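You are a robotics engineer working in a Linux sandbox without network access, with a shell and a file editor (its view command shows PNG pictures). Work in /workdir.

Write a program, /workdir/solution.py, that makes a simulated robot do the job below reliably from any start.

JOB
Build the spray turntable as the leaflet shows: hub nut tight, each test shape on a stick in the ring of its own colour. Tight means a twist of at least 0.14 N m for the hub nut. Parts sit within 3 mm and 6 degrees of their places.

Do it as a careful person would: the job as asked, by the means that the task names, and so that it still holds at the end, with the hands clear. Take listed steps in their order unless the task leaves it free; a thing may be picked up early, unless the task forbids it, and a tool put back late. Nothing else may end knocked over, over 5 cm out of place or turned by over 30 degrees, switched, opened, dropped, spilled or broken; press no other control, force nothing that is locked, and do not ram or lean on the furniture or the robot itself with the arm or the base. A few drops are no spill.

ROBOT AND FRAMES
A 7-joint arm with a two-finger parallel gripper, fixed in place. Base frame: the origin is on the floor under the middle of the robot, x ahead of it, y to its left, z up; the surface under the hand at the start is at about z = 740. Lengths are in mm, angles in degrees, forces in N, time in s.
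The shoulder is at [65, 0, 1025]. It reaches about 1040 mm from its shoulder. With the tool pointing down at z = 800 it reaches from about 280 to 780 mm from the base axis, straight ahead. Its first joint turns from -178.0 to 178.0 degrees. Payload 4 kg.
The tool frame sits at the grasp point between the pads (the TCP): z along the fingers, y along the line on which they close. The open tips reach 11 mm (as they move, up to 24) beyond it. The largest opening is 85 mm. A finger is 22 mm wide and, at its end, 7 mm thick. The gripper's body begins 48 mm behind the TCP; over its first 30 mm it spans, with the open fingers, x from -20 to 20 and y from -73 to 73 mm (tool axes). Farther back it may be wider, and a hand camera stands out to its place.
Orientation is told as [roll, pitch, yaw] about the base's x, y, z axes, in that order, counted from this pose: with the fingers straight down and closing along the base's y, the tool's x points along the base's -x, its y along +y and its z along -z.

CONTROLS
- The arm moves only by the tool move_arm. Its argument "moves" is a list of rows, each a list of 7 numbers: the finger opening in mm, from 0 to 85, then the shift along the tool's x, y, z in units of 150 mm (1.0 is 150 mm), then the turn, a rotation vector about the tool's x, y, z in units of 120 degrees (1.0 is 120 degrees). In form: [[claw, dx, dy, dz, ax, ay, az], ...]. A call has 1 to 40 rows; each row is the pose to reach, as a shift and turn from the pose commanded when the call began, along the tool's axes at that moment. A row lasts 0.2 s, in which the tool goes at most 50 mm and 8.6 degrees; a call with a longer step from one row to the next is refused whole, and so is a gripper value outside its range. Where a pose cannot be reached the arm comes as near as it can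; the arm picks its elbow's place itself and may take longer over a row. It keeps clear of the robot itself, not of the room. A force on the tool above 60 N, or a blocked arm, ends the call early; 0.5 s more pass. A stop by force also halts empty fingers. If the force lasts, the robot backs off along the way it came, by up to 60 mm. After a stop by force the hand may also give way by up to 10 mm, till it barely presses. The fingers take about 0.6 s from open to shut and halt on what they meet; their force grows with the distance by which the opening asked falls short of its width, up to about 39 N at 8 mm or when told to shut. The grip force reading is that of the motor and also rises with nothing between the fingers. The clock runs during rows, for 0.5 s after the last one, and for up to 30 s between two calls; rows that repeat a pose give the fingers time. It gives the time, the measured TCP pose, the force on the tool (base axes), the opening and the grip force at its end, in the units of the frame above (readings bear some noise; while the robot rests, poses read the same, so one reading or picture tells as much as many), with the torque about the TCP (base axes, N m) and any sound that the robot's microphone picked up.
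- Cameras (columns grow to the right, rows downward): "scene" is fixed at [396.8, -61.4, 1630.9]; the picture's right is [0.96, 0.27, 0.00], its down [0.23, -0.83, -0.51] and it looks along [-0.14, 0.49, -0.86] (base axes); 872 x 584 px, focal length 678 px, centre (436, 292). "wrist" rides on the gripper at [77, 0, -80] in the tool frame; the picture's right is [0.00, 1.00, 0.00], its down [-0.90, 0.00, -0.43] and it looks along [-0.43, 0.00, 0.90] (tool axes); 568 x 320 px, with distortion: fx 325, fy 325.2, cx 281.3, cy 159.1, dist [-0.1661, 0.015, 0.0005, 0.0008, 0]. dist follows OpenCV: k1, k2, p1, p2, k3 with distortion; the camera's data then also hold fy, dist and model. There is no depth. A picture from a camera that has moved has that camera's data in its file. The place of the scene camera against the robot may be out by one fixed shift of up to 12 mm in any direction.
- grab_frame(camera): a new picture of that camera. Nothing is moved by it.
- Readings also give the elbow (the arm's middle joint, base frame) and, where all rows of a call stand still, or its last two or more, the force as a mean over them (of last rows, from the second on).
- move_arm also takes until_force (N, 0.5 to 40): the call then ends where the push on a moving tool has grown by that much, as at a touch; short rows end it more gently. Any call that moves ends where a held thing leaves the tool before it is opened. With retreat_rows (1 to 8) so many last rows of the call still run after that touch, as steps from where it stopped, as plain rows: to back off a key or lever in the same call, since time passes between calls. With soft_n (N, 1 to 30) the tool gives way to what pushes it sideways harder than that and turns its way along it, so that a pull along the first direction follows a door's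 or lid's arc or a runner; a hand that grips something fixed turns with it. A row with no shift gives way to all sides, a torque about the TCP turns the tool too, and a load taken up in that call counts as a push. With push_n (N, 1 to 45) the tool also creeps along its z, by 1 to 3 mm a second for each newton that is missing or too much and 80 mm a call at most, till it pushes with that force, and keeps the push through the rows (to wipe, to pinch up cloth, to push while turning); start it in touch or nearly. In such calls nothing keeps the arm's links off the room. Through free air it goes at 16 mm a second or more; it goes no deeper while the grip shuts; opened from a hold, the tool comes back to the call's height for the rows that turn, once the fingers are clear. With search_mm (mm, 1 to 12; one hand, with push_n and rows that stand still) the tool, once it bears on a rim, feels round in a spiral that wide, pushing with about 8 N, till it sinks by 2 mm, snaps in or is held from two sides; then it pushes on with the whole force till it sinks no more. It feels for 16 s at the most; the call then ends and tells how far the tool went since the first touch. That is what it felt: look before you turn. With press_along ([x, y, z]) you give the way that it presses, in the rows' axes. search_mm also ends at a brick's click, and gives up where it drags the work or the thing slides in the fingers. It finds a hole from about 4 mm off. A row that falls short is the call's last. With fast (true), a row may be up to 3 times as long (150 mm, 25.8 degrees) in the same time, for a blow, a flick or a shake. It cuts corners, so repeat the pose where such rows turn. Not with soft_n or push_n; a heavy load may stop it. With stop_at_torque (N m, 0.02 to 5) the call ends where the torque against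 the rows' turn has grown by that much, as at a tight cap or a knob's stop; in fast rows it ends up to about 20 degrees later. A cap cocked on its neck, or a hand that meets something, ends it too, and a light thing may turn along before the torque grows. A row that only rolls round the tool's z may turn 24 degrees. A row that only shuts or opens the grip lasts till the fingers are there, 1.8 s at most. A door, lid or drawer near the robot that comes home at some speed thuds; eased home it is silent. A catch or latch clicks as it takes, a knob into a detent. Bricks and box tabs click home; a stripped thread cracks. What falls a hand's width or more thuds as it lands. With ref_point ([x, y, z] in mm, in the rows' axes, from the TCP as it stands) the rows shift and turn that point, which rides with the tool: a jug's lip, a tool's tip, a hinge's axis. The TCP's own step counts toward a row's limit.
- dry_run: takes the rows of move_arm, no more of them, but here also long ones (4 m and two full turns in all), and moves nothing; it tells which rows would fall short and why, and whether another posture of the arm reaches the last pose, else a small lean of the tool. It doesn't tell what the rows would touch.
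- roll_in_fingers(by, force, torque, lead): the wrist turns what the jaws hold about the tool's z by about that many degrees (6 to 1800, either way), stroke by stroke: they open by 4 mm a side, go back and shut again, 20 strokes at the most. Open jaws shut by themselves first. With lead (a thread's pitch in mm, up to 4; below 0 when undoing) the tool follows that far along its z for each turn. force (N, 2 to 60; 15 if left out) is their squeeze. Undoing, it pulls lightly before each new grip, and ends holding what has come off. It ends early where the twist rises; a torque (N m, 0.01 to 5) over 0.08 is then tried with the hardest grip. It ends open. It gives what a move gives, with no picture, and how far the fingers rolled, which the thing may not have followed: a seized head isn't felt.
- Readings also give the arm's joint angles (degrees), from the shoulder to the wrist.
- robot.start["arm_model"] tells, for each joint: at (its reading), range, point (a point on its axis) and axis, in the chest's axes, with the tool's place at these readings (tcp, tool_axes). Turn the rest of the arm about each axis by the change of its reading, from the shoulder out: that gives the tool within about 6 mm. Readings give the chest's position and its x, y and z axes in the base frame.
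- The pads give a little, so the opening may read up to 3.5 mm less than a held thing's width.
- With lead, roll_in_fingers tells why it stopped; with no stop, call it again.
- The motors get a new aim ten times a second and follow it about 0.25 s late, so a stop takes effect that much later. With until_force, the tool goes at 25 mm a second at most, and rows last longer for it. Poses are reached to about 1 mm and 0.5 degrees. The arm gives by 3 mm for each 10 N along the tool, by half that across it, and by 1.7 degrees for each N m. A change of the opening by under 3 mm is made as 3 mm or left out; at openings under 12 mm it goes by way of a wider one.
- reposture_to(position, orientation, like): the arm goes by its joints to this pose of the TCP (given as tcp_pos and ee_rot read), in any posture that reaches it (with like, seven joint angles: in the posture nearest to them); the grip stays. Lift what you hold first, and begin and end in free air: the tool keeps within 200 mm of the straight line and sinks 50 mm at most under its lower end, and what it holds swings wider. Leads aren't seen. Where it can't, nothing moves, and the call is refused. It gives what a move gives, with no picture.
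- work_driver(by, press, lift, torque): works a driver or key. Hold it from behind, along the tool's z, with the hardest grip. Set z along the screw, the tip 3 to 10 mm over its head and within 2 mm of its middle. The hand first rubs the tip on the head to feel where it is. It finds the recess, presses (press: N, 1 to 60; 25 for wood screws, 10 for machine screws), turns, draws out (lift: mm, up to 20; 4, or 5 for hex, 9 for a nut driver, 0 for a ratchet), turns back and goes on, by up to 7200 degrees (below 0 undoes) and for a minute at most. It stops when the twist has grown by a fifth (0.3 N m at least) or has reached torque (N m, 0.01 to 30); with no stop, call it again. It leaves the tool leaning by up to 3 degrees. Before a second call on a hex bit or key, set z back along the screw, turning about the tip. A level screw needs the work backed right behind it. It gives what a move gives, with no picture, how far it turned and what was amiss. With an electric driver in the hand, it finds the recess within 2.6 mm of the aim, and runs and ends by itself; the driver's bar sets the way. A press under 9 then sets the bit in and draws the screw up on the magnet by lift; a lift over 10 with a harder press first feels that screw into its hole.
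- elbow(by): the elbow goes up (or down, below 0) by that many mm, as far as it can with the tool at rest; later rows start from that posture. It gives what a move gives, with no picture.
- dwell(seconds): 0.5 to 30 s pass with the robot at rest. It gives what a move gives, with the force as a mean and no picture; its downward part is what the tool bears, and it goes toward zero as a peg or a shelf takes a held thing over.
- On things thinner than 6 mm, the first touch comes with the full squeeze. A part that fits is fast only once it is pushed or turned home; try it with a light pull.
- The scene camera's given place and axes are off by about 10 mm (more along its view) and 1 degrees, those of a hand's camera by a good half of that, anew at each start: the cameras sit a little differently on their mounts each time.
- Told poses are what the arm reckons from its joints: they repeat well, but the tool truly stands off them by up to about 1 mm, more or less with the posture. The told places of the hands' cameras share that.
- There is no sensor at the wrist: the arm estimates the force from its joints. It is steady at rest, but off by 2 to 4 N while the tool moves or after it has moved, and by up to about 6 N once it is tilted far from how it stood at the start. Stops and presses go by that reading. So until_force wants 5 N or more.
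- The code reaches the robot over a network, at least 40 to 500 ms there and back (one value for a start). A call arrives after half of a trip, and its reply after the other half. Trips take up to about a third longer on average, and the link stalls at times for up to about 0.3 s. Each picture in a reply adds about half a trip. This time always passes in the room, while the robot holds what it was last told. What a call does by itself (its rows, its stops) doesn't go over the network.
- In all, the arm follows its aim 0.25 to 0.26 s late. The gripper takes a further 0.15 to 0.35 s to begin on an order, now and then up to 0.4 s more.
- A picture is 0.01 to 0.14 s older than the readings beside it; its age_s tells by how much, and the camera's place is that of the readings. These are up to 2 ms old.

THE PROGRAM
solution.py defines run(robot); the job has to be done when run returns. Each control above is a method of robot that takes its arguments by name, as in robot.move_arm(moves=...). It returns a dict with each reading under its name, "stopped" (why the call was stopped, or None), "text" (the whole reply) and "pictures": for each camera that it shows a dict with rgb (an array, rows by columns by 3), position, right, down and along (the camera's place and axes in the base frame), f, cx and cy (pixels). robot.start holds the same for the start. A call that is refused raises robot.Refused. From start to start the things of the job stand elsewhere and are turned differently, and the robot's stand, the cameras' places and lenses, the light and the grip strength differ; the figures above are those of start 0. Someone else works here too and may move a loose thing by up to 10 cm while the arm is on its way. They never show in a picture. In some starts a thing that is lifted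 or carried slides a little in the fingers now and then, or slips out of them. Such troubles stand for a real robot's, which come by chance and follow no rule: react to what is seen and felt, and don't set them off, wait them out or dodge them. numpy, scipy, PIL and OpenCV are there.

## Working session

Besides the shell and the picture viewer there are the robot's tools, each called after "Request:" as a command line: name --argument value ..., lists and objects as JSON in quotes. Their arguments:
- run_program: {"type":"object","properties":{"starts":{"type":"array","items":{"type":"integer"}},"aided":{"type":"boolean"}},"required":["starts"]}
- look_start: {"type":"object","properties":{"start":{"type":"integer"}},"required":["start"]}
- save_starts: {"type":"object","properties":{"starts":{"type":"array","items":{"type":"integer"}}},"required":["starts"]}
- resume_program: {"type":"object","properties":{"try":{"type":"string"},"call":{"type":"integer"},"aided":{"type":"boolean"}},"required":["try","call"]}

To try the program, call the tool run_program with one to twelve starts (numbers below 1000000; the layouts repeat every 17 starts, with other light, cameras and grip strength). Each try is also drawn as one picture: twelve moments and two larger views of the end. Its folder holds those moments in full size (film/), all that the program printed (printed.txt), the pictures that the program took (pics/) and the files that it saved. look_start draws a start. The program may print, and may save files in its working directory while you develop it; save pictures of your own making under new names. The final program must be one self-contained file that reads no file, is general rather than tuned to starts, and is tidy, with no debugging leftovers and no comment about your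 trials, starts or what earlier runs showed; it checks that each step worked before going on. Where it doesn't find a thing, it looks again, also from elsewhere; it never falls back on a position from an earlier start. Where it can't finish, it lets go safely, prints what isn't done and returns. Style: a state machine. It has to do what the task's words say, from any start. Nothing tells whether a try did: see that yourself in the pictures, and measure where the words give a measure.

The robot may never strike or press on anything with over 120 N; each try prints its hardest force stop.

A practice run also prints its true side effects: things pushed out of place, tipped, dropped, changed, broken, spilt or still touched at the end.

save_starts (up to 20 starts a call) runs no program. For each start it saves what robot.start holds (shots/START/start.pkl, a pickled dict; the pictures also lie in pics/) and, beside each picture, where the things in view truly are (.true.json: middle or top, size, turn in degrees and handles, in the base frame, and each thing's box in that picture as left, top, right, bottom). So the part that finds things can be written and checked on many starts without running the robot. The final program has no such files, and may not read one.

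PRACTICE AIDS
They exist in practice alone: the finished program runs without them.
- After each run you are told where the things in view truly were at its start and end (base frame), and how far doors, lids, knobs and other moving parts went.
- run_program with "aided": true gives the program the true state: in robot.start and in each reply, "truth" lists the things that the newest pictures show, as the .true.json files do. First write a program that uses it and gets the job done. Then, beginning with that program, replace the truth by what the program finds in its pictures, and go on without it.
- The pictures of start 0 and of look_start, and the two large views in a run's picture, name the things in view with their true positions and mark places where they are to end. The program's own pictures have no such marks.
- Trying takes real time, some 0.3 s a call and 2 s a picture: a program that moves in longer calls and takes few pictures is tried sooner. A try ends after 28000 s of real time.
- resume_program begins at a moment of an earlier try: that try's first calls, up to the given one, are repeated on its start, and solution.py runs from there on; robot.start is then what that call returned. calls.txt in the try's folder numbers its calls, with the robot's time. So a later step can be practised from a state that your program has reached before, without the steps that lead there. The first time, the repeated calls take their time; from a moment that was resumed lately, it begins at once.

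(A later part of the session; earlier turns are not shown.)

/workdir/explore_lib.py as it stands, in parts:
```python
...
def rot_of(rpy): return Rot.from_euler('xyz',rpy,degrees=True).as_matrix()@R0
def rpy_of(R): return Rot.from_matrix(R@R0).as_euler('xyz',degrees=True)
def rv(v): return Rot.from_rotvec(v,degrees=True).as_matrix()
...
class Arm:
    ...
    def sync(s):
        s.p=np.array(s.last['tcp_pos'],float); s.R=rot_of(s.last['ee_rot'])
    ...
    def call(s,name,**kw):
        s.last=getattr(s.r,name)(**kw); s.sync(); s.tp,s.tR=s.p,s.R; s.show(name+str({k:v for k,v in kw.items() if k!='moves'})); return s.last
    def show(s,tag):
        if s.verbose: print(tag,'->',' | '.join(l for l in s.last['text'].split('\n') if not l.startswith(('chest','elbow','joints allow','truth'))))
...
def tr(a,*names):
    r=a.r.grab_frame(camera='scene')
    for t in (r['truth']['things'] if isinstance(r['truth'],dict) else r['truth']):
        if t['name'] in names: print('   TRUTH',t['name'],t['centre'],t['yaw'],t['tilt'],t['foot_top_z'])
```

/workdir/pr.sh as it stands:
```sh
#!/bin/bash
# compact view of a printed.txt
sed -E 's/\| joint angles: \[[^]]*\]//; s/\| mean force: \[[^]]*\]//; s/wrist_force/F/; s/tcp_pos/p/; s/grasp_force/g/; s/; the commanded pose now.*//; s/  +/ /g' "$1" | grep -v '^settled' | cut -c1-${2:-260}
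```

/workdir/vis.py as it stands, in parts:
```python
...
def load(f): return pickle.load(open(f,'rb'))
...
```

View /workdir/v/m.png

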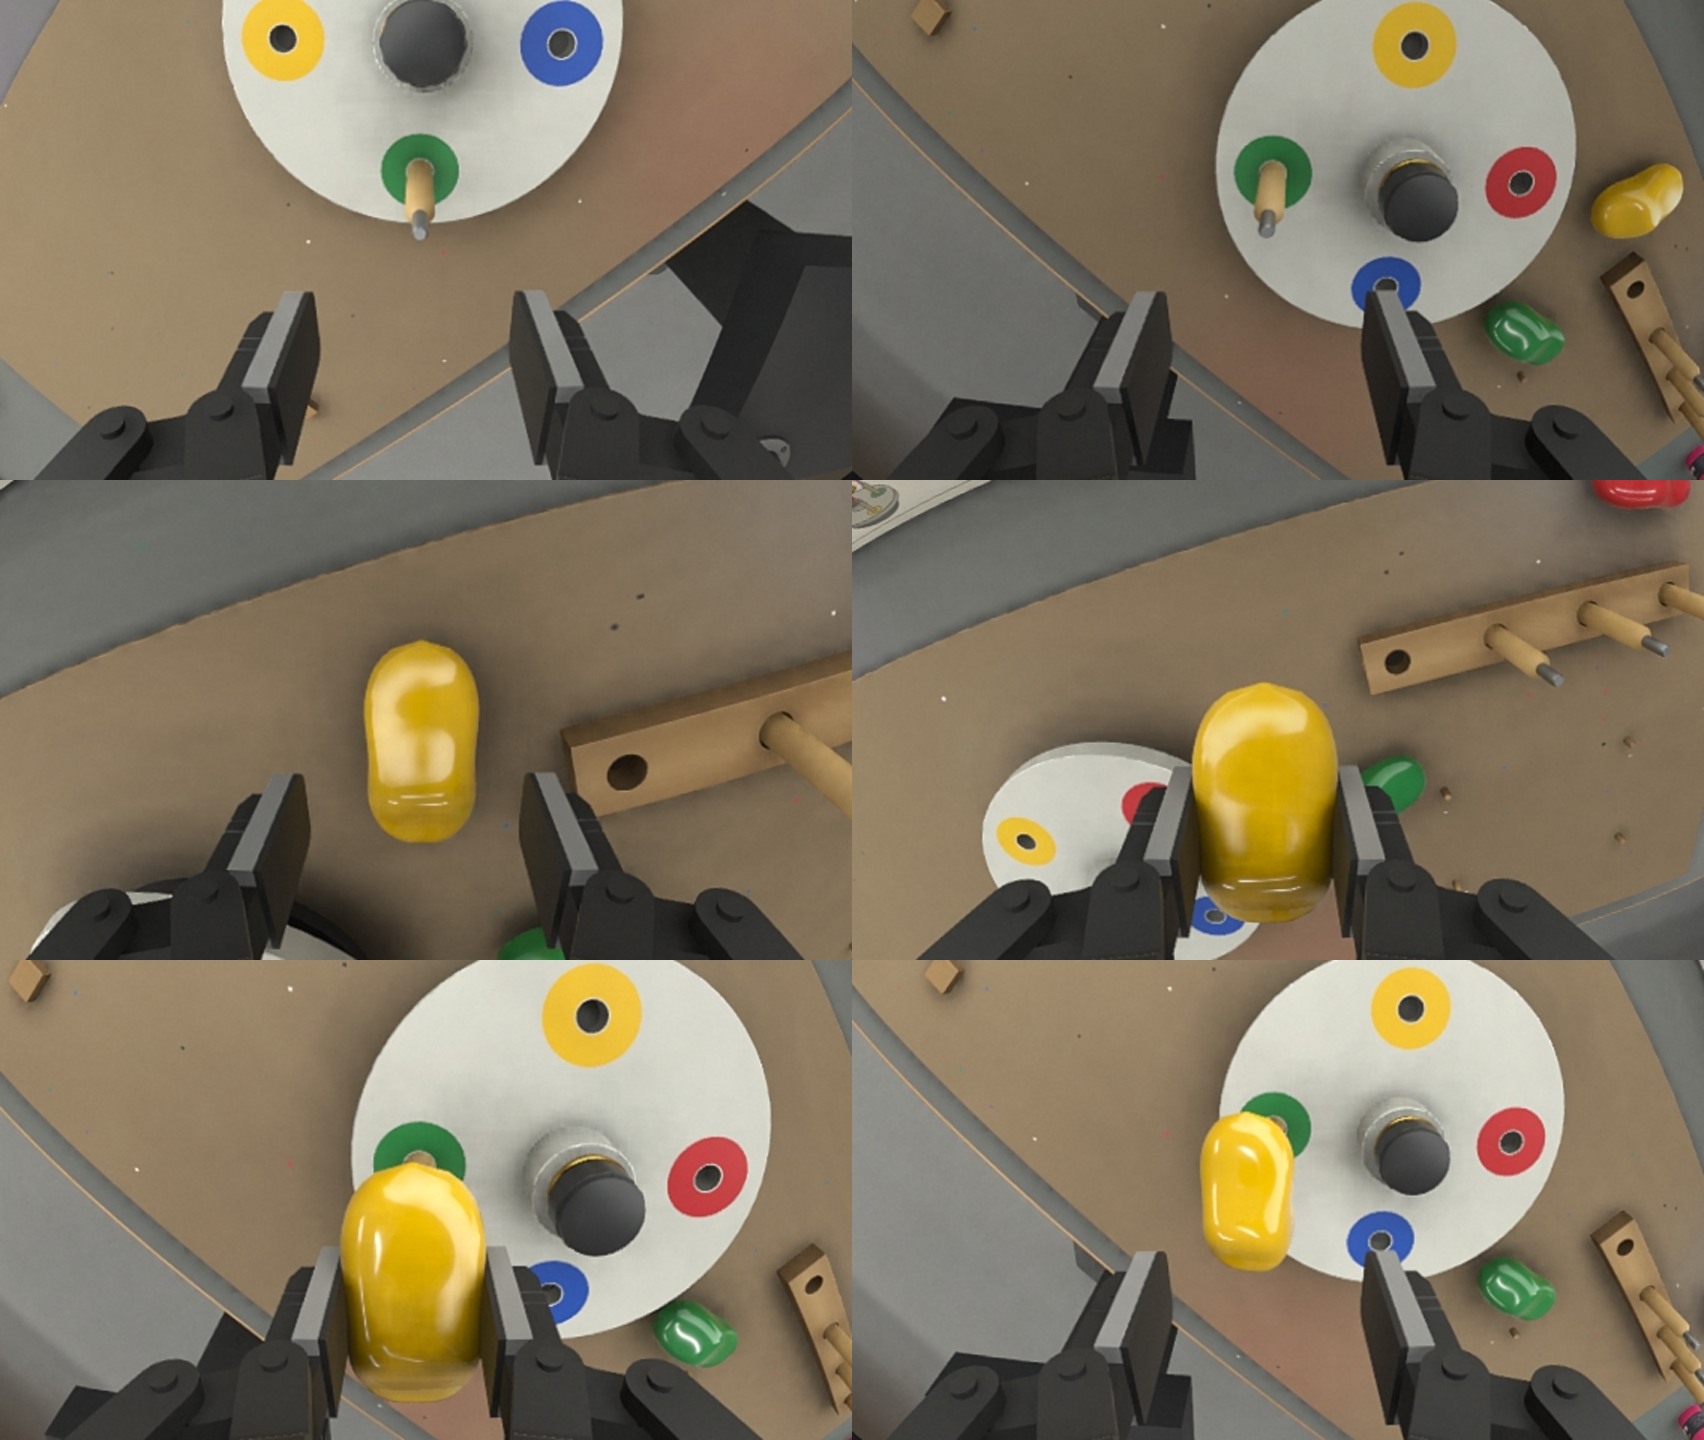

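```bash
cd /workdir; grep -ho "stopped in.*" runs/*/printed.txt | cut -c1-420 | sort | uniq -c | sort -rn | head -12; grep -ho "out of reach.*" runs/*/printed.txt | cut -c1-420 | head -3; grep -h "roll_in" runs/008_start9/printed.txt | cut -c1-700; python - <<E
import pickle
d=pickle.load(open('runs/010_start9/c4.pkl','rb'))
print(d['last']); print(d['text'][:300]); print({k:v for k,v in d['pictures']['wrist'].items() if k!='rgb'})
s=pickle.load(open('shots/0/start.pkl','rb')); print(s.keys()); print(s['arm_model'])
E
```

```text
      8 stopped in row 2: the force on the tool changed by as much as was asked; the commanded pose now lies on the row's line, as far along as the tool got
      2 stopped in row 1: the force on the tool changed by as much as was asked; the commanded pose now lies on the row's line, as far along as the tool got
      1 stopped in row 3: the force on the tool changed by as much as was asked; the commanded pose now lies on the row's line, as far along as the tool got
out of reach, approached as far as the arm can: row 5 (row 5: joint 4 at its end (1 is at the shoulder); short by 11.0 mm and 0.0 degrees) | joints allow a turn about the tool's z of: [300.0, -40.0] | chest position: [0.0, 0.0, 1024.7] | chest axes: [[1.0, 0.0, 0.0], [0.0, 1.0, 0.0], [0.0, 0.0, 1.0]]
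out of reach, approached as far as the arm can: row 3 (row 3: joint 4 at its end (1 is at the shoulder); short by 28.0 mm and 0.0 degrees) | joints allow a turn about the tool's z of: [290.0, -60.0] | chest position: [0.0, 0.0, 1024.7] | chest axes: [[1.0, 0.0, 0.0], [0.0, 1.0, 0.0], [0.0, 0.0, 1.0]]
out of reach, approached as far as the arm can: row 1 (row 1: joint 4 at its end (1 is at the shoulder); short by 37.0 mm and 0.0 degrees) | joints allow a turn about the tool's z of: [310.0, -30.0] | chest position: [0.0, 0.0, 1024.7] | chest axes: [[1.0, 0.0, 0.0], [0.0, 1.0, 0.0], [0.0, 0.0, 1.0]]
roll_in_fingers{'by': 1800, 'lead': 1.25, 'torque': 0.25, 'force': 20} -> t: 179.3 | tcp_pos: [289.1, 500.5, 846.6] | ee_rot: [-0.1, 0.1, 49.7] | wrist_force: [-1.4, 0.5, -0.7] | mean force: [-1.35, 0.89, -0.94] | torque: [0.05, -0.36, -0.28] | width: 46.7 | grasp_force: 0.1 | joint angles: [85.2, 47.0, 36.5, 81.2, -29.5, 61.5, -173.7] | fingers rolled: 910.0 | strokes: 6
roll_in_fingers{'by': 1800, 'lead': 1.25, 'torque': 0.25, 'force': 20} -> t: 239.7 | tcp_pos: [289.0, 500.5, 845.1] | ee_rot: [-0.2, -0.2, 49.7] | wrist_force: [0.9, -0.5, -1.3] | mean force: [0.64, -0.38, -1.45] | torque: [0.21, -0.09, -0.02] | width: 46.4 | grasp_force: 0.0 | joint angles: [84.8, 46.7, 35.4, 81.6, -28.7, 60.7, -174.1] | fingers rolled: 720.0 | strokes: 5
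roll_in_fingers{'by': 1800, 'lead': 1.25, 'torque': 0.25, 'force': 20} -> t: 294.9 | tcp_pos: [289.1, 500.6, 844.1] | ee_rot: [0.5, -0.4, 108.2] | wrist_force: [0.7, -0.8, -0.5] | mean force: [0.55, -0.73, -0.43] | torque: [0.29, -0.03, -0.08] | width: 45.1 | grasp_force: 0.0 | joint angles: [76.1, 44.4, 19.9, 81.0, -17.2, 57.7, -123.9] | fingers rolled: 502.0 | strokes: 5 | stopped: the twist at the wrist rose to the torque asked for
{'stopped': "stopped in row 2: the force on the tool changed by as much as was asked; the commanded pose now lies on the row's line, as far along as the tool got", 'text': "t: 398.6\ntcp_pos: [226.0, 501.2, 872.2]\nee_rot: [0.4, 0.7, -87.1]\nwrist_force: [0.2, -0.9, 2.0]\ntorque: [0.23, -0.19, -0.09]\nwidth: 33.9\ngrasp_force: 43.8\njoint angles: [59.8, 40.3, -20.1, 84.5, 15.5, 57.2, 9.1]\nelbow: [201.0, 231.0, 1347.0]\njoints allow a turn about the tool's z of: [240.0, -200.0]\nchest position: [-0.1, -0.2, 1024.8]\nchest axes: [[1.0, 0.0, 0.0], [0.0, 1.0, 0.0], [0.0, 0.0, 1.0]]\nstopped in row 2: the force on the tool changed by as much as was asked; the commanded pose now lies on the row's line, as far along as the tool got", 't': 398.6, 'tcp_pos': [226.0, 501.2, 872.2], 'ee_rot': [0.4, 0.7, -87.1], 'wrist_force': [0.2, -0.9, 2.0], 'torque': [0.23, -0.19, -0.09], 'width': 33.9, 'grasp_force': 43.8, 'joint angles': [59.8, 40.3, -20.1, 84.5, 15.5, 57.2, 9.1], 'elbow': [201.0, 231.0, 1347.0], "joints allow a turn about the tool's z of": [240.0, -200.0], 'chest position': [-0.1, -0.2, 1024.8], 'chest axes': [[1.0, 0.0, 0.0], [0.0, 1.0, 0.0], [0.0, 0.0, 1.0]], 'stopped in row 2': "the force on the tool changed by as much as was asked; the commanded pose now lies on the row's line, as far along as the tool got", 'truth': [{'name': 'platter', 'centre':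 [289.0, 501.0, 793.0], 'size': [180.0, 180.0, 36.0], 'yaw': 137.0, 'tilt': 2, 'foot_top_z': [770.0, 816.0]}, {'name': 'washer', 'centre': [289.0, 501.0, 814.0], 'size': [32.0, 32.0, 3.0], 'yaw': -153.0, 'tilt': 1, 'foot_top_z': [812.0, 816.0]}, {'name': 'holding stick', 'centre': [227.0, 500.0, 815.0], 'size': [12.0, 12.0, 79.0], 'yaw': -89.0, 'tilt': 3, 'foot_top_z': [775.0, 855.0]}, {'name': 'holding stick', 'centre': [517.0, 386.0, 785.0], 'size': [12.0, 12.0, 79.0], 'yaw': -45.0, 'tilt': 0, 'foot_top_z': [746.0, 825.0]}, {'name': 'test shape', 'centre': [226.0, 502.0, 860.0], 'size': [68.0, 34.0, 34.0], 'yaw': 93.0, 'tilt': 1, 'foot_top_z': [842.0, 877.0]}, {'name': 'holding stick', 'centre': [556.0, 347.0, 785.0], 'size': [12.0, 12.0, 79.0], 'yaw': -45.0, 'tilt': 0, 'foot_top_z': [746.0, 825.0]}, {'name': 'test shape', 'centre': [402.0, 389.0, 763.0], 'size': [68.0, 34.0, 34.0], 'yaw': -28.0, 'tilt': 0, 'foot_top_z': [746.0, 780.0]}, {'name': 'holding stick', 'centre': [594.0, 308.0, 785.0], 'size': [12.0, 12.0, 79.0], 'yaw': -45.0, 'tilt': 0, 'foot_top_z': [746.0, 825.0]}, {'name': 'test shape', 'centre': [580.0, 110.0, 754.0], 'size': [68.0, 34.0, 34.0], 'yaw': -169.0, 'tilt': 155, 'foot_top_z': [723.0, 785.0]}, {'name': 'hub nut', 'centre': [289.0, 501.0, 824.0], 'size': [32.0, 32.0, 17.0], 'yaw': 162.0, 'tilt': 0, 'foot_top_z': [816.0, 833.0]}, {'name': 'turntable foot', 'centre': [289.0, 501.0, 786.0], 'size': [140.0, 140.0, 80.0], 'yaw': -45.0, 'tilt': 0, 'foot_top_z': [746.0, 826.0]}, {'name': 'turntable board', 'centre': [282.0, 494.0, 750.0], 'size': [840.0, 350.0, 20.0], 'yaw': -45.0, 'tilt': 0, 'foot_top_z': [740.0, 760.0]}, {'name': 'turntable leaflet', 'centre': [575.0, 677.0, 873.0], 'size': [420.0, 193.0, 265.0], 'yaw': -47.0, 'tilt': 0, 'foot_top_z':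 [740.0, 1005.0]}]}
taken
{'position': array([221. , 577.9, 952.8]), 'right': array([0.9988, 0.0498, 0.0064]), 'down': array([ 0.0425, -0.9067,  0.4196]), 'along': array([ 0.0267, -0.4188, -0.9077]), 'f': 325.0, 'cx': 281.3, 'cy': 159.1, 'fy': 325.2, 'dist': array([-0.1661,  0.015 ,  0.0005,  0.0008,  0.    ]), 'model': 'radial', 'age_s': 0.033}
dict_keys(['stopped', 'text', 't', 'tcp_pos', 'ee_rot', 'wrist_force', 'torque', 'width', 'grasp_force', 'joint angles', 'elbow', 'chest position', 'chest axes', 'pictures', 'arm_model'])
{'at': [94.38, 18.89, -3.24, 92.71, 1.15, 68.38, 82.15], 'range': [[-175.0, 175.0], [-126.0, 126.0], [-175.0, 175.0], [2.0, 145.0], [-175.0, 175.0], [-117.0, 117.0], [-175.0, 175.0]], 'point': [[60.0, 0.0, -128.4], [65.4, 0.4, 0.0], [66.5, 68.8, 199.1], [55.0, 135.9, 398.2], [22.2, 327.1, 321.7], [8.5, 424.6, 282.8], [8.4, 424.8, 115.3]], 'axis': [[0.0, 0.0, 1.0], [-0.9971, -0.0764, 0.0], [0.0247, -0.3228, -0.9462], [-0.9914, -0.1296, 0.0183], [0.1272, -0.9213, 0.3676], [-0.9906, -0.1369, -0.0005], [-0.0003, -0.001, 1.0]], 'slides': [False, False, False, False, False, False, False], 'tcp': [8.4, 424.9, -26.7], 'tool_axes': [[-1.0, -0.0004, -0.0003], [-0.0004, 1.0, 0.001], [0.0003, 0.001, -1.0]]}
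```

```bash
cd /workdir; cat > arm2.py <<'E'
class Arm2(Arm):
    """tracks the commanded pose with a small Kalman filter"""
    def __init__(s,robot):
        super().__init__(robot); s.cp,s.cR=s.p.copy(),s.R.copy(); s.P=np.diag([.5]*3+[.25]*3)**2
    def go(s,p=None,R=None,claw=None,step=40,hold=1,free=True,**kw):
        p=s.cp if p is None else np.array(p,float); R=s.tR if R is None else R
        s.tp,s.tR=p,R
        if claw is not None: s.claw=claw
        while True:
            mp,mR=s.p,s.R; s.p,s.R=s.cp,s.cR; P=s.rows(p,R,s.claw,step)
            more=len(P)>20 and np.linalg.norm(Rot.from_matrix(s.R.T@P[19][1]).as_rotvec(degrees=True))>100 or len(P)+hold>40
            P=P[:20] if more else P+[P[-1]]*hold
            rows=[[float(x) for x in (s.claw,*(s.cR.T@(a-s.cp)/150),*(Rot.from_matrix(s.cR.T@B).as_rotvec(degrees=True)/120))] for a,B in P]
            s.last=s.r.move_arm(moves=rows,**kw); s.sync(); d=P[-1][0]-s.cp; L=np.linalg.norm(d)
            turn=np.linalg.norm(Rot.from_matrix(s.cR.T@P[-1][1]).as_rotvec(degrees=True))
            F=np.eye(6); F[:3,3:]=np.cross(np.eye(3),d)*np.pi/180; s.P=F@s.P@F.T+np.eye(6)*1e-4
            if s.last['stopped'] and L>0:
                s.cp=s.cp+d*np.clip((s.p-s.cp)@d/L**2,0,1); s.P[:3,:3]+=np.outer(d,d)/L**2; break
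            s.cp,s.cR=P[-1]
            if free and (L>5 or turn>3):
                e=np.r_[s.p-s.cp,Rot.from_matrix(s.R@s.cR.T).as_rotvec(degrees=True)]
                K=s.P@np.linalg.inv(s.P+np.diag([.5]*3+[.2]*3)**2); x=K@e; s.P=(np.eye(6)-K)@s.P
                s.cp=s.cp+x[:3]; s.cR=rv(x[3:])@s.cR
            if not more: break
        s.show('go %s %s %s'%(np.round(p,1),np.round(rpy_of(R),1),kw or ''))
        return s.last
def tr2(a,tag,near):
    T=a.last['truth'] if 0 else a.r.grab_frame(camera='scene')['truth']
    print('   TRUTH',tag,[(t['name'][:7],t['centre'],t['yaw'],t['tilt']) for t in T if t['name'] in('platter','holding stick','test shape') and np.hypot(*(np.array(t['centre'])-near)[:2])<80])
    return [t for t in T if t['name']=='test shape' and np.hypot(*(np.array(t['centre'])-near)[:2])<80]
E
cat explore_lib.py arm2.py - > solution.py <<'E'
def run(robot):
    robot.start=robot.move_arm(moves=[[20,0,0,0,0,0,0]])
    a=Arm2(robot); a.claw=20
    H=np.array([226.5,498.7,0]); R=rot_of([0,0,-87]); G=H+[0.7,-0.5,0]
    for z in (940,900,930,890): a.go(G+[0,0,z],R)
    tr2(a,'above',H)
    a.go(G+[0,0,860],until_force=6); tr2(a,'in',H)
    a.go(a.cp,claw=50,hold=3,free=False); tr2(a,'released',H); a.go(G+[0,0,900]); robot.dwell(seconds=2); s=tr2(a,'clear',H)
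    for off,push in (((0,0),14),((1.5,1.5),0),((3,0),0),((0,3),0),((3,3),0),((0,0),0),((-1.5,0),0)):
        a.verbose=False
        c=np.array(s[0]['centre'])*[1,1,0]
        a.go(c+[0,0,900],claw=60); a.go(c+[0,0,872]); a.go(a.cp,claw=20,hold=4,free=False)
        a.verbose=True
        a.go(G+[*off,872],hold=2,free=False); tr2(a,'held %s'%(off,),H)
        if push:
            for d in (7,push): a.go(G+[*off,872-d],hold=5,free=False); tr2(a,'pushed',H)
            a.go(G+[*off,872],hold=2,free=False); a.go(G+[*off,878],hold=2,free=False); tr2(a,'pulled',H); a.go(G+[*off,871],hold=2,free=False)
        a.go(a.cp,claw=50,hold=3,free=False); tr2(a,'released',H); a.verbose=False; a.go(G+[0,0,900]); robot.dwell(seconds=2); s=tr2(a,'clear',H)
E
```

```text
(no output)
```

Request:
resume_program --try "010_start9" --call 204 --aided true

```text
start 9: the program ran to its end; ended at 492 s after 91 calls; force stops 0; side effects: none; picture: runs/011_start9/film.png
truly, at the start (base frame, mm): thrust bearing middle [255.0, 366.0, 752.0], turned 149.0 degrees; platter middle [144.0, 712.0, 764.0], turned 138.0 degrees; washer middle [32.0, 576.0, 755.0], turned -45.0 degrees; holding stick middle [478.0, 425.0, 785.0], turned -45.0 degrees; test shape middle [634.0, 364.0, 763.0], turned -52.0 degrees; holding stick middle [517.0, 386.0, 785.0], turned -45.0 degrees; test shape middle [453.0, 489.0, 763.0], turned 29.0 degrees; holding stick middle [555.0, 347.0, 785.0], turned -45.0 degrees; test shape middle [402.0, 389.0, 763.0], turned -28.0 degrees; holding stick middle [594.0, 308.0, 785.0], turned -45.0 degrees; test shape middle [580.0, 110.0, 754.0], turned -169.0 degrees; hub nut middle [-100.0, 640.0, 754.0], turned 158.0 degrees; ink middle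 [695.0, 207.0, 777.0], turned -45.0 degrees; thinner middle [748.0, 161.0, 777.0], turned -45.0 degrees
truly, at the end (base frame, mm): platter middle [289.0, 501.0, 793.0], turned 125.0 degrees; washer middle [289.0, 501.0, 814.0], turned -153.0 degrees; holding stick middle [227.0, 507.0, 815.0], turned -70.0 degrees; holding stick middle [517.0, 386.0, 785.0], turned -45.0 degrees; test shape middle [223.0, 500.0, 859.0], turned 95.0 degrees; holding stick middle [556.0, 347.0, 785.0], turned -45.0 degrees; test shape middle [402.0, 389.0, 763.0], turned -28.0 degrees; holding stick middle [595.0, 308.0, 785.0], turned -45.0 degrees; test shape middle [580.0, 110.0, 754.0], turned -169.0 degrees; hub nut middle [289.0, 501.0, 824.0], turned 162.0 degrees; turntable foot middle [289.0, 501.0, 786.0], turned -45.0 degrees; turntable board middle [282.0, 494.0, 750.0], turned -45.0 degrees; turntable leaflet middle [575.0, 677.0, 873.0], turned -47.0 degrees
, 15.6, 58.9, 10.0]
   TRUTH released [('platter', [289.0, 501.0, 793.0], 124.0, 2), ('holding', [226.0, 510.0, 815.0], -70.0, 7), ('test sh', [221.0, 505.0, 859.0], 94.0, 11)]
   TRUTH clear [('platter', [289.0, 501.0, 793.0], 124.0, 2), ('holding', [226.0, 510.0, 815.0], -70.0, 8), ('test sh', [221.0, 505.0, 859.0], 94.0, 11)]
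go [227.2 498.2 872. ] [  0.   0. -87.]  -> t: 474.8 | tcp_pos: [226.8, 498.6, 871.9] | ee_rot: [-0.2, -0.1, -86.8] | wrist_force: [-0.1, 2.0, -0.9] | mean force: [-0.09, 1.79, -1.08] | torque: [-0.08, -0.13, 0.04] | width: 33.6 | grasp_force: 44.3 | joint angles: [59.2, 40.8, -20.7, 83.8, 15.6, 58.5, 9.6]
   TRUTH held (0, 0) [('platter', [289.0, 501.0, 793.0], 124.0, 2), ('holding', [228.0, 506.0, 815.0], -71.0, 11), ('test sh', [226.0, 499.0, 859.0], 93.0, 10)]
go [227.2 498.2 872. ] [  0.   0. -87.]  -> t: 476.7 | tcp_pos: [226.9, 498.6, 871.9] | ee_rot: [-0.2, -0.1, -87.3] | wrist_force: [0.0, 1.1, -0.2] | mean force: [-0.01, 1.24, -0.22] | torque: [-0.1, -0.17, -0.06] | width: 50.4 | grasp_force: 0.2 | joint angles: [59.3, 40.7, -20.6, 83.8, 15.5, 58.5, 9.2]
   TRUTH released [('platter', [289.0, 501.0, 793.0], 124.0, 2), ('holding', [225.0, 510.0, 815.0], -71.0, 8), ('test sh', [220.0, 505.0, 859.0], 95.0, 12)]
   TRUTH clear [('platter', [289.0, 501.0, 793.0], 124.0, 2), ('holding', [225.0, 510.0, 815.0], -71.0, 8), ('test sh', [220.0, 505.0, 859.0], 95.0, 12)]
go [225.7 498.2 872. ] [  0.   0. -87.]  -> t: 486.2 | tcp_pos: [225.0, 498.7, 872.2] | ee_rot: [-0.4, 0.2, -86.7] | wrist_force: [-2.7, 1.5, 1.1] | mean force: [-2.31, 1.37, 0.74] | torque: [0.17, -0.04, -0.11] | width: 33.6 | grasp_force: 44.1 | joint angles: [59.0, 40.6, -21.0, 84.1, 15.4, 58.0, 9.7]
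   TRUTH held (-1.5, 0) [('platter', [289.0, 501.0, 793.0], 125.0, 2), ('holding', [227.0, 506.0, 815.0], -73.0, 10), ('test sh', [224.0, 499.0, 859.0], 93.0, 11)]
go [225.7 498.2 872. ] [  0.   0. -87.]  -> t: 488.1 | tcp_pos: [225.9, 498.5, 872.1] | ee_rot: [0.1, 0.0, -87.0] | wrist_force: [0.4, 1.3, -2.1] | mean force: [-0.31, 1.33, -1.26] | torque: [0.03, -0.1, -0.04] | width: 49.9 | grasp_force: 0.2 | joint angles: [59.5, 40.6, -20.6, 84.1, 15.7, 58.2, 9.1]
   TRUTH released [('platter', [289.0, 501.0, 793.0], 125.0, 2), ('holding', [227.0, 507.0, 815.0], -70.0, 9), ('test sh', [223.0, 500.0, 859.0], 95.0, 12)]
   TRUTH clear [('platter', [289.0, 501.0, 793.0], 125.0, 2), ('holding', [227.0, 507.0, 815.0], -70.0, 9), ('test sh', [223.0, 500.0, 859.0], 95.0, 12)]
```

```bash
cd /workdir; ./pr.sh runs/011_start9/printed.txt 200 | sed -E 's/\| torque[^|]*\|//' | head -48
```

```text
go [227.2 498.2 940. ] [ 0. 0. -87.] -> t: 395.7 | p: [227.4, 499.0, 939.9] | ee_rot: [0.0, 0.0, -87.1] | F: [0.9, -0.3, 0.0]  width: 33.9 | g: 44.0 
go [227.2 498.2 900. ] [ 0. 0. -87.] -> t: 396.6 | p: [226.7, 498.3, 900.1] | ee_rot: [-0.1, 0.0, -87.1] | F: [0.8, -2.0, -0.3]  width: 33.9 | g: 44.2 
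go [227.2 498.2 930. ] [ 0. 0. -87.] -> t: 397.6 | p: [227.1, 498.5, 930.1] | ee_rot: [-0.1, 0.0, -87.1] | F: [-0.2, -0.2, -1.7]  width: 33.9 | g: 44.1 
go [227.2 498.2 890. ] [ 0. 0. -87.] -> t: 398.8 | p: [227.2, 498.1, 889.7] | ee_rot: [0.2, -0.3, -86.7] | F: [0.1, 0.2, -0.5]  width: 33.9 | g: 43.5 
 TRUTH above [('platter', [289.0, 501.0, 793.0], 137.0, 2), ('holding', [226.0, 499.0, 815.0], -89.0, 2), ('test sh', [227.0, 498.0, 878.0], 93.0, 0)]
go [227.2 498.2 860. ] [ 0. 0. -87.] {'until_force': 6} -> t: 400.2 | p: [227.0, 498.8, 882.9] | ee_rot: [0.2, -0.3, -86.7] | F: [1.4, -1.2, -0.1]  width: 33.9 | g: 43.7 
 TRUTH in [('platter', [289.0, 501.0, 793.0], 137.0, 2), ('holding', [227.0, 499.0, 815.0], -89.0, 2), ('test sh', [227.0, 499.0, 871.0], 93.0, 0)]
go [227.2 498.2 882.9] [ 0. 0. -87.] -> t: 401.7 | p: [226.7, 497.9, 883.2] | ee_rot: [0.2, -0.3, -86.7] | F: [2.1, 0.4, -0.9]  width: 49.9 | g: 0.1 
 TRUTH released [('platter', [289.0, 501.0, 793.0], 137.0, 2), ('holding', [223.0, 497.0, 815.0], -91.0, 7), ('test sh', [217.0, 495.0, 859.0], 93.0, 12)]
go [227.2 498.2 900. ] [ 0. 0. -87.] -> t: 402.8 | p: [226.9, 498.4, 900.3] | ee_rot: [0.2, -0.2, -86.7] | F: [-0.2, 1.1, -2.5]  width: 49.9 | g: 0.0 
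 TRUTH clear [('platter', [289.0, 501.0, 793.0], 137.0, 2), ('holding', [223.0, 497.0, 815.0], -91.0, 8), ('test sh', [217.0, 494.0, 859.0], 93.0, 12)]
go [227.2 498.2 872. ] [ 0. 0. -87.] -> t: 410.6 | p: [223.6, 498.0, 872.4] | ee_rot: [-0.6, -0.1, -86.9] | F: [-4.0, -1.2, 0.0]  width: 33.6 | g: 43.6 
 TRUTH held (0, 0) [('platter', [289.0, 501.0, 793.0], 128.0, 2), ('holding', [226.0, 504.0, 815.0], -84.0, 8), ('test sh', [223.0, 499.0, 859.0], 93.0, 10)]
go [227.2 498.2 865. ] [ 0. 0. -87.] -> t: 412.5 | p: [224.1, 500.1, 871.4] | ee_rot: [-0.4, 0.4, -86.6] | F: [-4.4, -2.6, 8.8]  width: 33.6 | g: 43.9 
 TRUTH pushed [('platter', [289.0, 501.0, 793.0], 125.0, 3), ('holding', [227.0, 507.0, 814.0], -84.0, 9), ('test sh', [223.0, 501.0, 858.0], 93.0, 11)]
go [227.2 498.2 858. ] [ 0. 0. -87.] -> t: 414.4 | p: [224.7, 501.5, 870.8] | ee_rot: [-0.3, 0.9, -86.6] | F: [-4.1, -2.0, 17.6]  width: 33.6 | g: 43.7 
 TRUTH pushed [('platter', [289.0, 501.0, 793.0], 123.0, 3), ('holding', [227.0, 509.0, 814.0], -84.0, 9), ('test sh', [224.0, 503.0, 858.0], 93.0, 11)]
go [227.2 498.2 872. ] [ 0. 0. -87.] -> t: 415.6 | p: [224.7, 498.9, 872.1] | ee_rot: [-0.6, 0.2, -86.6] | F: [-2.5, 1.4, -0.8]  width: 33.6 | g: 43.4 
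go [227.2 498.2 878. ] [ 0. 0. -87.] -> t: 416.8 | p: [226.1, 498.9, 878.2] | ee_rot: [-0.4, 0.2, -86.7] | F: [-2.0, -0.4, -1.9]  width: 33.6 | g: 44.0 
 TRUTH pulled [('platter', [289.0, 501.0, 793.0], 124.0, 2), ('holding', [228.0, 507.0, 821.0], -73.0, 10), ('test sh', [225.0, 500.0, 865.0], 93.0, 11)]
go [227.2 498.2 871. ] [ 0. 0. -87.] -> t: 418.1 | p: [226.0, 499.4, 872.6] | ee_rot: [-0.4, 0.4, -86.7] | F: [-2.8, 0.9, 0.9]  width: 33.6 | g: 43.9 
go [227.2 498.2 871. ] [ 0. 0. -87.] -> t: 419.9 | p: [227.3, 497.7, 871.3] | ee_rot: [0.0, 0.1, -87.2] | F: [0.7, 1.1, 0.1]  width: 49.9 | g: 0.1 
 TRUTH released [('platter', [289.0, 501.0, 793.0], 124.0, 2), ('holding', [226.0, 508.0, 815.0], -71.0, 9), ('test sh', [223.0, 501.0, 859.0], 95.0, 12)]
 TRUTH clear [('platter', [289.0, 501.0, 793.0], 124.0, 2), ('holding', [226.0, 508.0, 815.0], -71.0, 9), ('test sh', [223.0, 501.0, 859.0], 95.0, 12)]
go [228.7 499.7 872. ] [ 0. 0. -87.] -> t: 429.3 | p: [228.7, 499.7, 872.0] | ee_rot: [0.0, -0.1, -86.9] | F: [-0.7, 0.4, 0.5]  width: 33.9 | g: 44.0 
 TRUTH held (1.5, 1.5) [('platter', [289.0, 501.0, 793.0], 124.0, 2), ('holding', [229.0, 508.0, 815.0], -71.0, 9), ('test sh', [228.0, 501.0, 859.0], 94.0, 11)]
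go [228.7 499.7 872. ] [ 0. 0. -87.] -> t: 431.2 | p: [228.7, 499.7, 872.0] | ee_rot: [0.0, -0.1, -86.9] | F: [-0.5, 0.4, 0.4]  width: 50.4 | g: 0.0 
 TRUTH released [('platter', [289.0, 501.0, 793.0], 124.0, 2), ('holding', [225.0, 510.0, 815.0], -71.0, 8), ('test sh', [219.0, 506.0, 859.0], 95.0, 11)]
 TRUTH clear [('platter', [289.0, 501.0, 793.0], 124.0, 2), ('holding', [225.0, 510.0, 815.0], -71.0, 8), ('test sh', [219.0, 506.0, 859.0], 95.0, 11)]
go [230.2 498.2 872. ] [ 0. 0. -87.] -> t: 440.7 | p: [226.7, 499.0, 872.3] | ee_rot: [-0.8, 0.1, -86.6] | F: [-3.9, 2.2, -0.9]  width: 33.6 | g: 43.3 
 TRUTH held (3, 0) [('platter', [289.0, 501.0, 793.0], 125.0, 2), ('holding', [228.0, 507.0, 815.0], -73.0, 9), ('test sh', [226.0, 500.0, 859.0], 93.0, 10)]
go [230.2 498.2 872. ] [ 0. 0. -87.] -> t: 443.2 | p: [226.5, 498.8, 872.3] | ee_rot: [-0.9, 0.2, -86.6] | F: [1.2, 0.2, -1.8]  width: 49.9 | g: 0.0 
 TRUTH released [('platter', [289.0, 501.0, 793.0], 125.0, 2), ('holding', [226.0, 507.0, 815.0], -71.0, 8), ('test sh', [223.0, 501.0, 859.0], 95.0, 12)]
 TRUTH clear [('platter', [289.0, 501.0, 793.0], 125.0, 2), ('holding', [226.0, 507.0, 815.0], -71.0, 8), ('test sh', [223.0, 501.0, 859.0], 95.0, 12)]
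go [227.2 501.2 872. ] [ 0. 0. -87.] -> t: 452.1 | p: [227.1, 500.9, 872.1] | ee_rot: [-0.1, 0.1, -86.9] | F: [-1.2, -1.4, 0.2]  width: 33.9 | g: 44.1 
 TRUTH held (0, 3) [('platter', [289.0, 501.0, 793.0], 124.0, 2), ('holding', [228.0, 508.0, 815.0], -68.0, 8), ('test sh', [226.0, 502.0, 859.0], 94.0, 11)]
go [227.2 501.2 872. ] [ 0. 0. -87.] -> t: 453.9 | p: [227.1, 500.8, 872.2] | ee_rot: [-0.1, 0.1, -86.9] | F: [-0.7, -1.3, -0.1]  width: 50.4 | g: 0.1 
 TRUTH released [('platter', [289.0, 501.0, 793.0], 124.0, 2), ('holding', [226.0, 508.0, 815.0], -69.0, 8), ('test sh', [222.0, 503.0, 859.0], 94.0, 12)]
 TRUTH clear [('platter', [289.0, 501.0, 793.0], 124.0, 2), ('holding', [226.0, 508.0, 815.0], -69.0, 8), ('test sh', [222.0, 503.0, 859.0], 94.0, 12)]
go [230.2 501.2 872. ] [ 0. 0. -87.] -> t: 463.4 | p: [228.6, 500.9, 872.2] | ee_rot: [-0.6, 0.1, -86.8] | F: [-2.3, -0.9, 0.7]  width: 33.6 | g: 43.4 
 TRUTH held (3, 3) [('platter', [289.0, 501.0, 793.0], 124.0, 2), ('holding', [229.0, 508.0, 815.0], -68.0, 8), ('test sh', [228.0, 501.0, 859.0], 93.0, 11)]
go [230.2 501.2 872. ] [ 0. 0. -87.] -> t: 465.3 | p: [230.6, 501.3, 872.2] | ee_rot: [-0.1, -0.1, -86.8] | F: [0.8, -0.3, -0.6]  width: 50.4 | g: 0.0 
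 TRUTH released [('platter', [289.0, 501.0, 793.0], 124.0, 2), ('holding', [226.0, 510.0, 815.0], -70.0, 7), ('test sh', [221.0, 505.0, 859.0], 94.0, 11)]
 TRUTH clear [('platter', [289.0, 501.0, 793.0], 124.0, 2), ('holding', [226.0, 510.0, 815.0], -70.0, 8), ('test sh', [221.0, 505.0, 859.0], 94.0, 11)]
go [227.2 498.2 872. ] [ 0. 0. -87.] -> t: 474.8 | p: [226.8, 498.6, 871.9] | ee_rot: [-0.2, -0.1, -86.8] | F: [-0.1, 2.0, -0.9]  width: 33.6 | g: 44.3 
 TRUTH held (0, 0) [('platter', [289.0, 501.0, 793.0], 124.0, 2), ('holding', [228.0, 506.0, 815.0], -71.0, 11), ('test sh', [226.0, 499.0, 859.0], 93.0, 10)]
go [227.2 498.2 872. ] [ 0. 0. -87.] -> t: 476.7 | p: [226.9, 498.6, 871.9] | ee_rot: [-0.2, -0.1, -87.3] | F: [0.0, 1.1, -0.2]  width: 50.4 | g: 0.2 
 TRUTH released [('platter', [289.0, 501.0, 793.0], 124.0, 2), ('holding', [225.0, 510.0, 815.0], -71.0, 8), ('test sh', [220.0, 505.0, 859.0], 95.0, 12)]
```

```bash
cd /workdir; cat explore_lib.py arm2.py - > solution.py <<'E'
def run(robot):
    robot.start=robot.move_arm(moves=[[20,0,0,0,0,0,0]])
    a=Arm2(robot); a.claw=20; a.verbose=False
    H=np.array([226.5,498.7,0]); R=rot_of([0,0,-87]); G=H+[0.7,-0.2,0]
    for z in (940,900,930,890): a.go(G+[0,0,z],R)
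    a.verbose=True
    a.go(G+[0,0,873],step=3,free=False); tr2(a,'in',H)
    a.go(G+[0,0,871],step=3,free=False); tr2(a,'in',H)
    a.go(a.cp,claw=38,hold=1,free=False); tr2(a,'released',H)
    for i in range(3): robot.dwell(seconds=2); s=tr2(a,'wait',H)
    a.go(a.cp,claw=50,hold=1,free=False); tr2(a,'open',H)
    a.go(G+[0,0,900])
    for i in range(3): robot.dwell(seconds=5); s=tr2(a,'clear',H)
E
```

```text
(no output)
```

Request:
resume_program --try "010_start9" --call 204 --aided true

```text
start 9: the program ran to its end; ended at 431 s after 26 calls; force stops 0; side effects: none; picture: runs/012_start9/film.png
truly, at the start (base frame, mm): thrust bearing middle [255.0, 366.0, 752.0], turned 149.0 degrees; platter middle [144.0, 712.0, 764.0], turned 138.0 degrees; washer middle [32.0, 576.0, 755.0], turned -45.0 degrees; holding stick middle [478.0, 425.0, 785.0], turned -45.0 degrees; test shape middle [634.0, 364.0, 763.0], turned -52.0 degrees; holding stick middle [517.0, 386.0, 785.0], turned -45.0 degrees; test shape middle [453.0, 489.0, 763.0], turned 29.0 degrees; holding stick middle [555.0, 347.0, 785.0], turned -45.0 degrees; test shape middle [402.0, 389.0, 763.0], turned -28.0 degrees; holding stick middle [594.0, 308.0, 785.0], turned -45.0 degrees; test shape middle [580.0, 110.0, 754.0], turned -169.0 degrees; hub nut middle [-100.0, 640.0, 754.0], turned 158.0 degrees; ink middle [695.0, 207.0, 777.0], turned -45.0 degrees; thinner middle [748.0, 161.0, 777.0], turned -45.0 degrees
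truly, at the end (base frame, mm): platter middle [289.0, 501.0, 793.0], turned 136.0 degrees; washer middle [289.0, 501.0, 814.0], turned -153.0 degrees; holding stick middle [226.0, 499.0, 815.0], turned -89.0 degrees; holding stick middle [517.0, 386.0, 785.0], turned -45.0 degrees; test shape middle [225.0, 499.0, 860.0], turned 94.0 degrees; holding stick middle [556.0, 347.0, 785.0], turned -45.0 degrees; test shape middle [402.0, 389.0, 763.0], turned -28.0 degrees; holding stick middle [594.0, 308.0, 785.0], turned -45.0 degrees; test shape middle [580.0, 110.0, 754.0], turned -169.0 degrees; hub nut middle [289.0, 501.0, 824.0], turned 162.0 degrees; turntable foot middle [289.0, 501.0, 786.0], turned -45.0 degrees; turntable board middle [282.0, 494.0, 750.0], turned -45.0 degrees; turntable leaflet middle [575.0, 677.0, 873.0], turned -47.0 degrees
71. ] [  0.   0. -87.]  -> t: 401.8 | tcp_pos: [227.5, 498.2, 871.9] | ee_rot: [0.0, 0.0, -86.6] | wrist_force: [0.9, 0.3, 2.1] | torque: [0.04, 0.04, -0.05] | width: 33.9 | grasp_force: 44.2 | joint angles: [59.4, 40.6, -20.4, 84.0, 15.4, 58.2, 10.0]
   TRUTH in [('platter', [289.0, 501.0, 793.0], 137.0, 2), ('holding', [227.0, 499.0, 815.0], -89.0, 1), ('test sh', [227.0, 499.0, 860.0], 94.0, 0)]
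go [227.2 498.5 871. ] [  0.   0. -87.]  -> t: 403.1 | tcp_pos: [227.4, 498.3, 871.0] | ee_rot: [0.0, 0.0, -86.6] | wrist_force: [0.2, -1.1, -2.1] | mean force: [0.43, -0.65, -0.56] | torque: [0.37, -0.21, 0.0] | width: 38.1 | grasp_force: 0.0 | joint angles: [59.4, 40.7, -20.4, 84.1, 15.5, 58.0, 9.9]
   TRUTH released [('platter', [289.0, 501.0, 793.0], 137.0, 2), ('holding', [226.0, 499.0, 815.0], -89.0, 2), ('test sh', [225.0, 499.0, 860.0], 94.0, 2)]
   TRUTH wait [('platter', [289.0, 501.0, 793.0], 137.0, 2), ('holding', [226.0, 499.0, 815.0], -89.0, 2), ('test sh', [225.0, 499.0, 860.0], 94.0, 2)]
   TRUTH wait [('platter', [289.0, 501.0, 793.0], 137.0, 2), ('holding', [226.0, 499.0, 815.0], -89.0, 2), ('test sh', [225.0, 499.0, 860.0], 94.0, 2)]
   TRUTH wait [('platter', [289.0, 501.0, 793.0], 137.0, 2), ('holding', [226.0, 499.0, 815.0], -89.0, 2), ('test sh', [225.0, 499.0, 860.0], 94.0, 2)]
go [227.2 498.5 871. ] [  0.   0. -87.]  -> t: 412.6 | tcp_pos: [227.4, 498.3, 871.1] | ee_rot: [0.0, 0.0, -86.6] | wrist_force: [0.2, -1.2, -2.1] | mean force: [0.13, -1.14, -2.1] | torque: [0.41, -0.2, -0.01] | width: 49.9 | grasp_force: 0.1 | joint angles: [59.4, 40.7, -20.4, 84.1, 15.5, 58.0, 9.9]
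   TRUTH open [('platter', [289.0, 501.0, 793.0], 136.0, 2), ('holding', [226.0, 499.0, 815.0], -89.0, 2), ('test sh', [225.0, 499.0, 860.0], 94.0, 2)]
go [227.2 498.5 900. ] [  0.   0. -87.]  -> t: 413.7 | tcp_pos: [226.8, 498.0, 900.7] | ee_rot: [0.0, 0.1, -86.6] | wrist_force: [0.3, 2.0, 0.3] | torque: [-0.16, -0.1, -0.11] | width: 49.9 | grasp_force: 0.0 | joint angles: [59.1, 38.5, -21.1, 82.1, 14.6, 62.1, 10.6]
   TRUTH clear [('platter', [289.0, 501.0, 793.0], 136.0, 2), ('holding', [226.0, 499.0, 815.0], -89.0, 2), ('test sh', [225.0, 499.0, 860.0], 94.0, 2)]
   TRUTH clear [('platter', [289.0, 501.0, 793.0], 136.0, 2), ('holding', [226.0, 499.0, 815.0], -89.0, 2), ('test sh', [225.0, 499.0, 860.0], 94.0, 2)]
   TRUTH clear [('platter', [289.0, 501.0, 793.0], 136.0, 2), ('holding', [226.0, 499.0, 815.0], -89.0, 2), ('test sh', [225.0, 499.0, 860.0], 94.0, 2)]
```

```bash
cd /workdir; sed -n '/^def run/,$p' runs/008_start9/solution.py; sed -n '100,126p' runs/008_start9/calls.txt | tr '\n' ';'; sed -n '/^def run/,$p' runs/007_start9/solution.py
cat explore_lib.py arm2.py - > solution.py <<'E'
def run(robot):
    robot.start=robot.move_arm(moves=[[50,0,0,0,0,0,0]])
    a=Arm2(robot); a.claw=46; a.verbose=False
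    F=np.array([288.8,500.6,0]); R=rot_of([0,0,-120])
    a.go(a.cp*[1,1,0]+[0,0,900],a.R); a.go(F+[0,0,900],R); a.go(F+[0,0,870]); a.go(F+[0,0,844])
    a.verbose=True
    tr(a,'hub nut','platter')
    for t in (0.1,0.16,0.25,0.25,0.32,0.4,0.5,0.65,0.8,1.0,1.3):
        r=a.call('roll_in_fingers',by=360,lead=1.25,torque=t,force=20); tr(a,'hub nut')
E
```

```text
def run(robot):
    robot.start=robot.move_arm(moves=[[60,0,0,0,0,0,0]])
    a=Arm(robot); a.claw=60
    R=rot_of([0,0,-120])
    F=np.array([288.5,500.6,0])
    W=np.array([32,576,0.])
    a.go(W+[0,0,850],R,claw=50); settle(a,W+[0,0,790]); a.snap('w0'); settle(a,W+[0,0,753+23.2]); a.go(claw=20,hold=4); a.snap('w1')
    a.go(W+[0,0,870]); a.snap('w2'); a.go(F+[0,0,870]); settle(a,F+[0,0,830+24]); a.snap('w3'); tr(a,'washer')
    a.go(F+[0,0,820],until_force=6); a.snap('w4'); tr(a,'washer','platter')
    a.go(a.p+[0,0,1],claw=45,hold=3); a.go(F+[0,0,880]); a.snap('w5'); tr(a,'washer','platter')
    N=np.array([-100,640,0.])
    a.go(N+[0,0,870],claw=50); settle(a,N+[0,0,800]); a.snap('n0'); settle(a,N+[0,0,750+23.2]); a.go(claw=20,hold=4); a.snap('n1')
    a.go(N+[0,0,880]); a.go(F+[0,0,880]); settle(a,F+[0,0,830+28]); a.snap('n2'); tr(a,'hub nut')
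    a.go(F+[0,0,830],until_force=6); a.snap('n3'); tr(a,'hub nut','platter')
    for i in range(3):
        a.call('roll_in_fingers',by=1800,lead=1.25,torque=0.25,force=20); a.snap(f'n{4+i}'); tr(a,'hub nut','platter','washer','turntable foot')
        if 'twist' in a.last['text']: break
    print({k:v for k,v in a.last.items() if k not in('truth','pictures')})
    a.go(F+[0,0,900],claw=50); a.snap('n9')
100 101.2 s grab_frame;101 102.3 s move_arm;102 103.3 s move_arm;103 104.2 s move_arm;104 105.2 s move_arm;105 106.8 s move_arm;106 106.8 s grab_frame;107 108.2 s move_arm;108 111.3 s move_arm;109 112.3 s move_arm;110 112.4 s grab_frame;111 112.5 s grab_frame;112 113.8 s move_arm;113 113.8 s grab_frame;114 114.0 s grab_frame;115 179.3 s roll_in_fingers;116 179.4 s grab_frame;117 179.5 s grab_frame;118 239.7 s roll_in_fingers;119 239.8 s grab_frame;120 239.9 s grab_frame;121 294.9 s roll_in_fingers;122 294.9 s grab_frame;123 295.1 s grab_frame;124 296.2 s move_arm;125 296.3 s grab_frame;def run(robot):
    a=Arm(robot)
    R=rot_of([0,0,-120])
    F=np.array([288.5,500.6,0])
    a.go([190,480,900],R)
    for w in (85,68,42,12,0):
        a.go([190,480,790],claw=w,hold=5); a.snap(f'fing{w}'); a.go([190,480,740],until_force=6); a.go([190,480,790])
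    B=np.array([255,366,0.])
    a.go(B+[0,0,850],claw=60); settle(a,B+[0,0,780]); a.snap('b0'); settle(a,B+[0,0,746+1.5+ext(42)]); a.go(claw=30,hold=4); a.snap('b1')
    a.go(B+[0,0,870]); a.snap('b2'); a.go(F+[0,0,870]); settle(a,F+[0,0,830+24]); a.snap('b3'); tr(a,'thrust bearing')
    a.go(F+[0,0,770],until_force=8); a.snap('b4'); tr(a,'thrust bearing')
    a.go(a.p,claw=60,hold=3); a.go(F+[0,0,900]); a.snap('b5'); tr(a,'thrust bearing','turntable foot')
    P=np.array([144,712,0.])
    a.go(P+[0,0,850],claw=60); settle(a,P+[0,0,762+ext(40)]); a.go(claw=25,hold=4); a.snap('p1')
    a.go(P+[0,0,850]);a.go([170,660,890]); a.snap('p2');tr(a,'platter'); a.go(F+[0,0,890]); settle(a,F+[0,0,830+39]); a.snap('p3'); tr(a,'platter')
    a.go(F+[0,0,790],until_force=10); a.snap('p4'); tr(a,'platter')
    a.go(a.p,claw=60,hold=3); a.go(F+[0,0,900]); a.snap('p5'); tr(a,'thrust bearing','turntable foot','platter')
```

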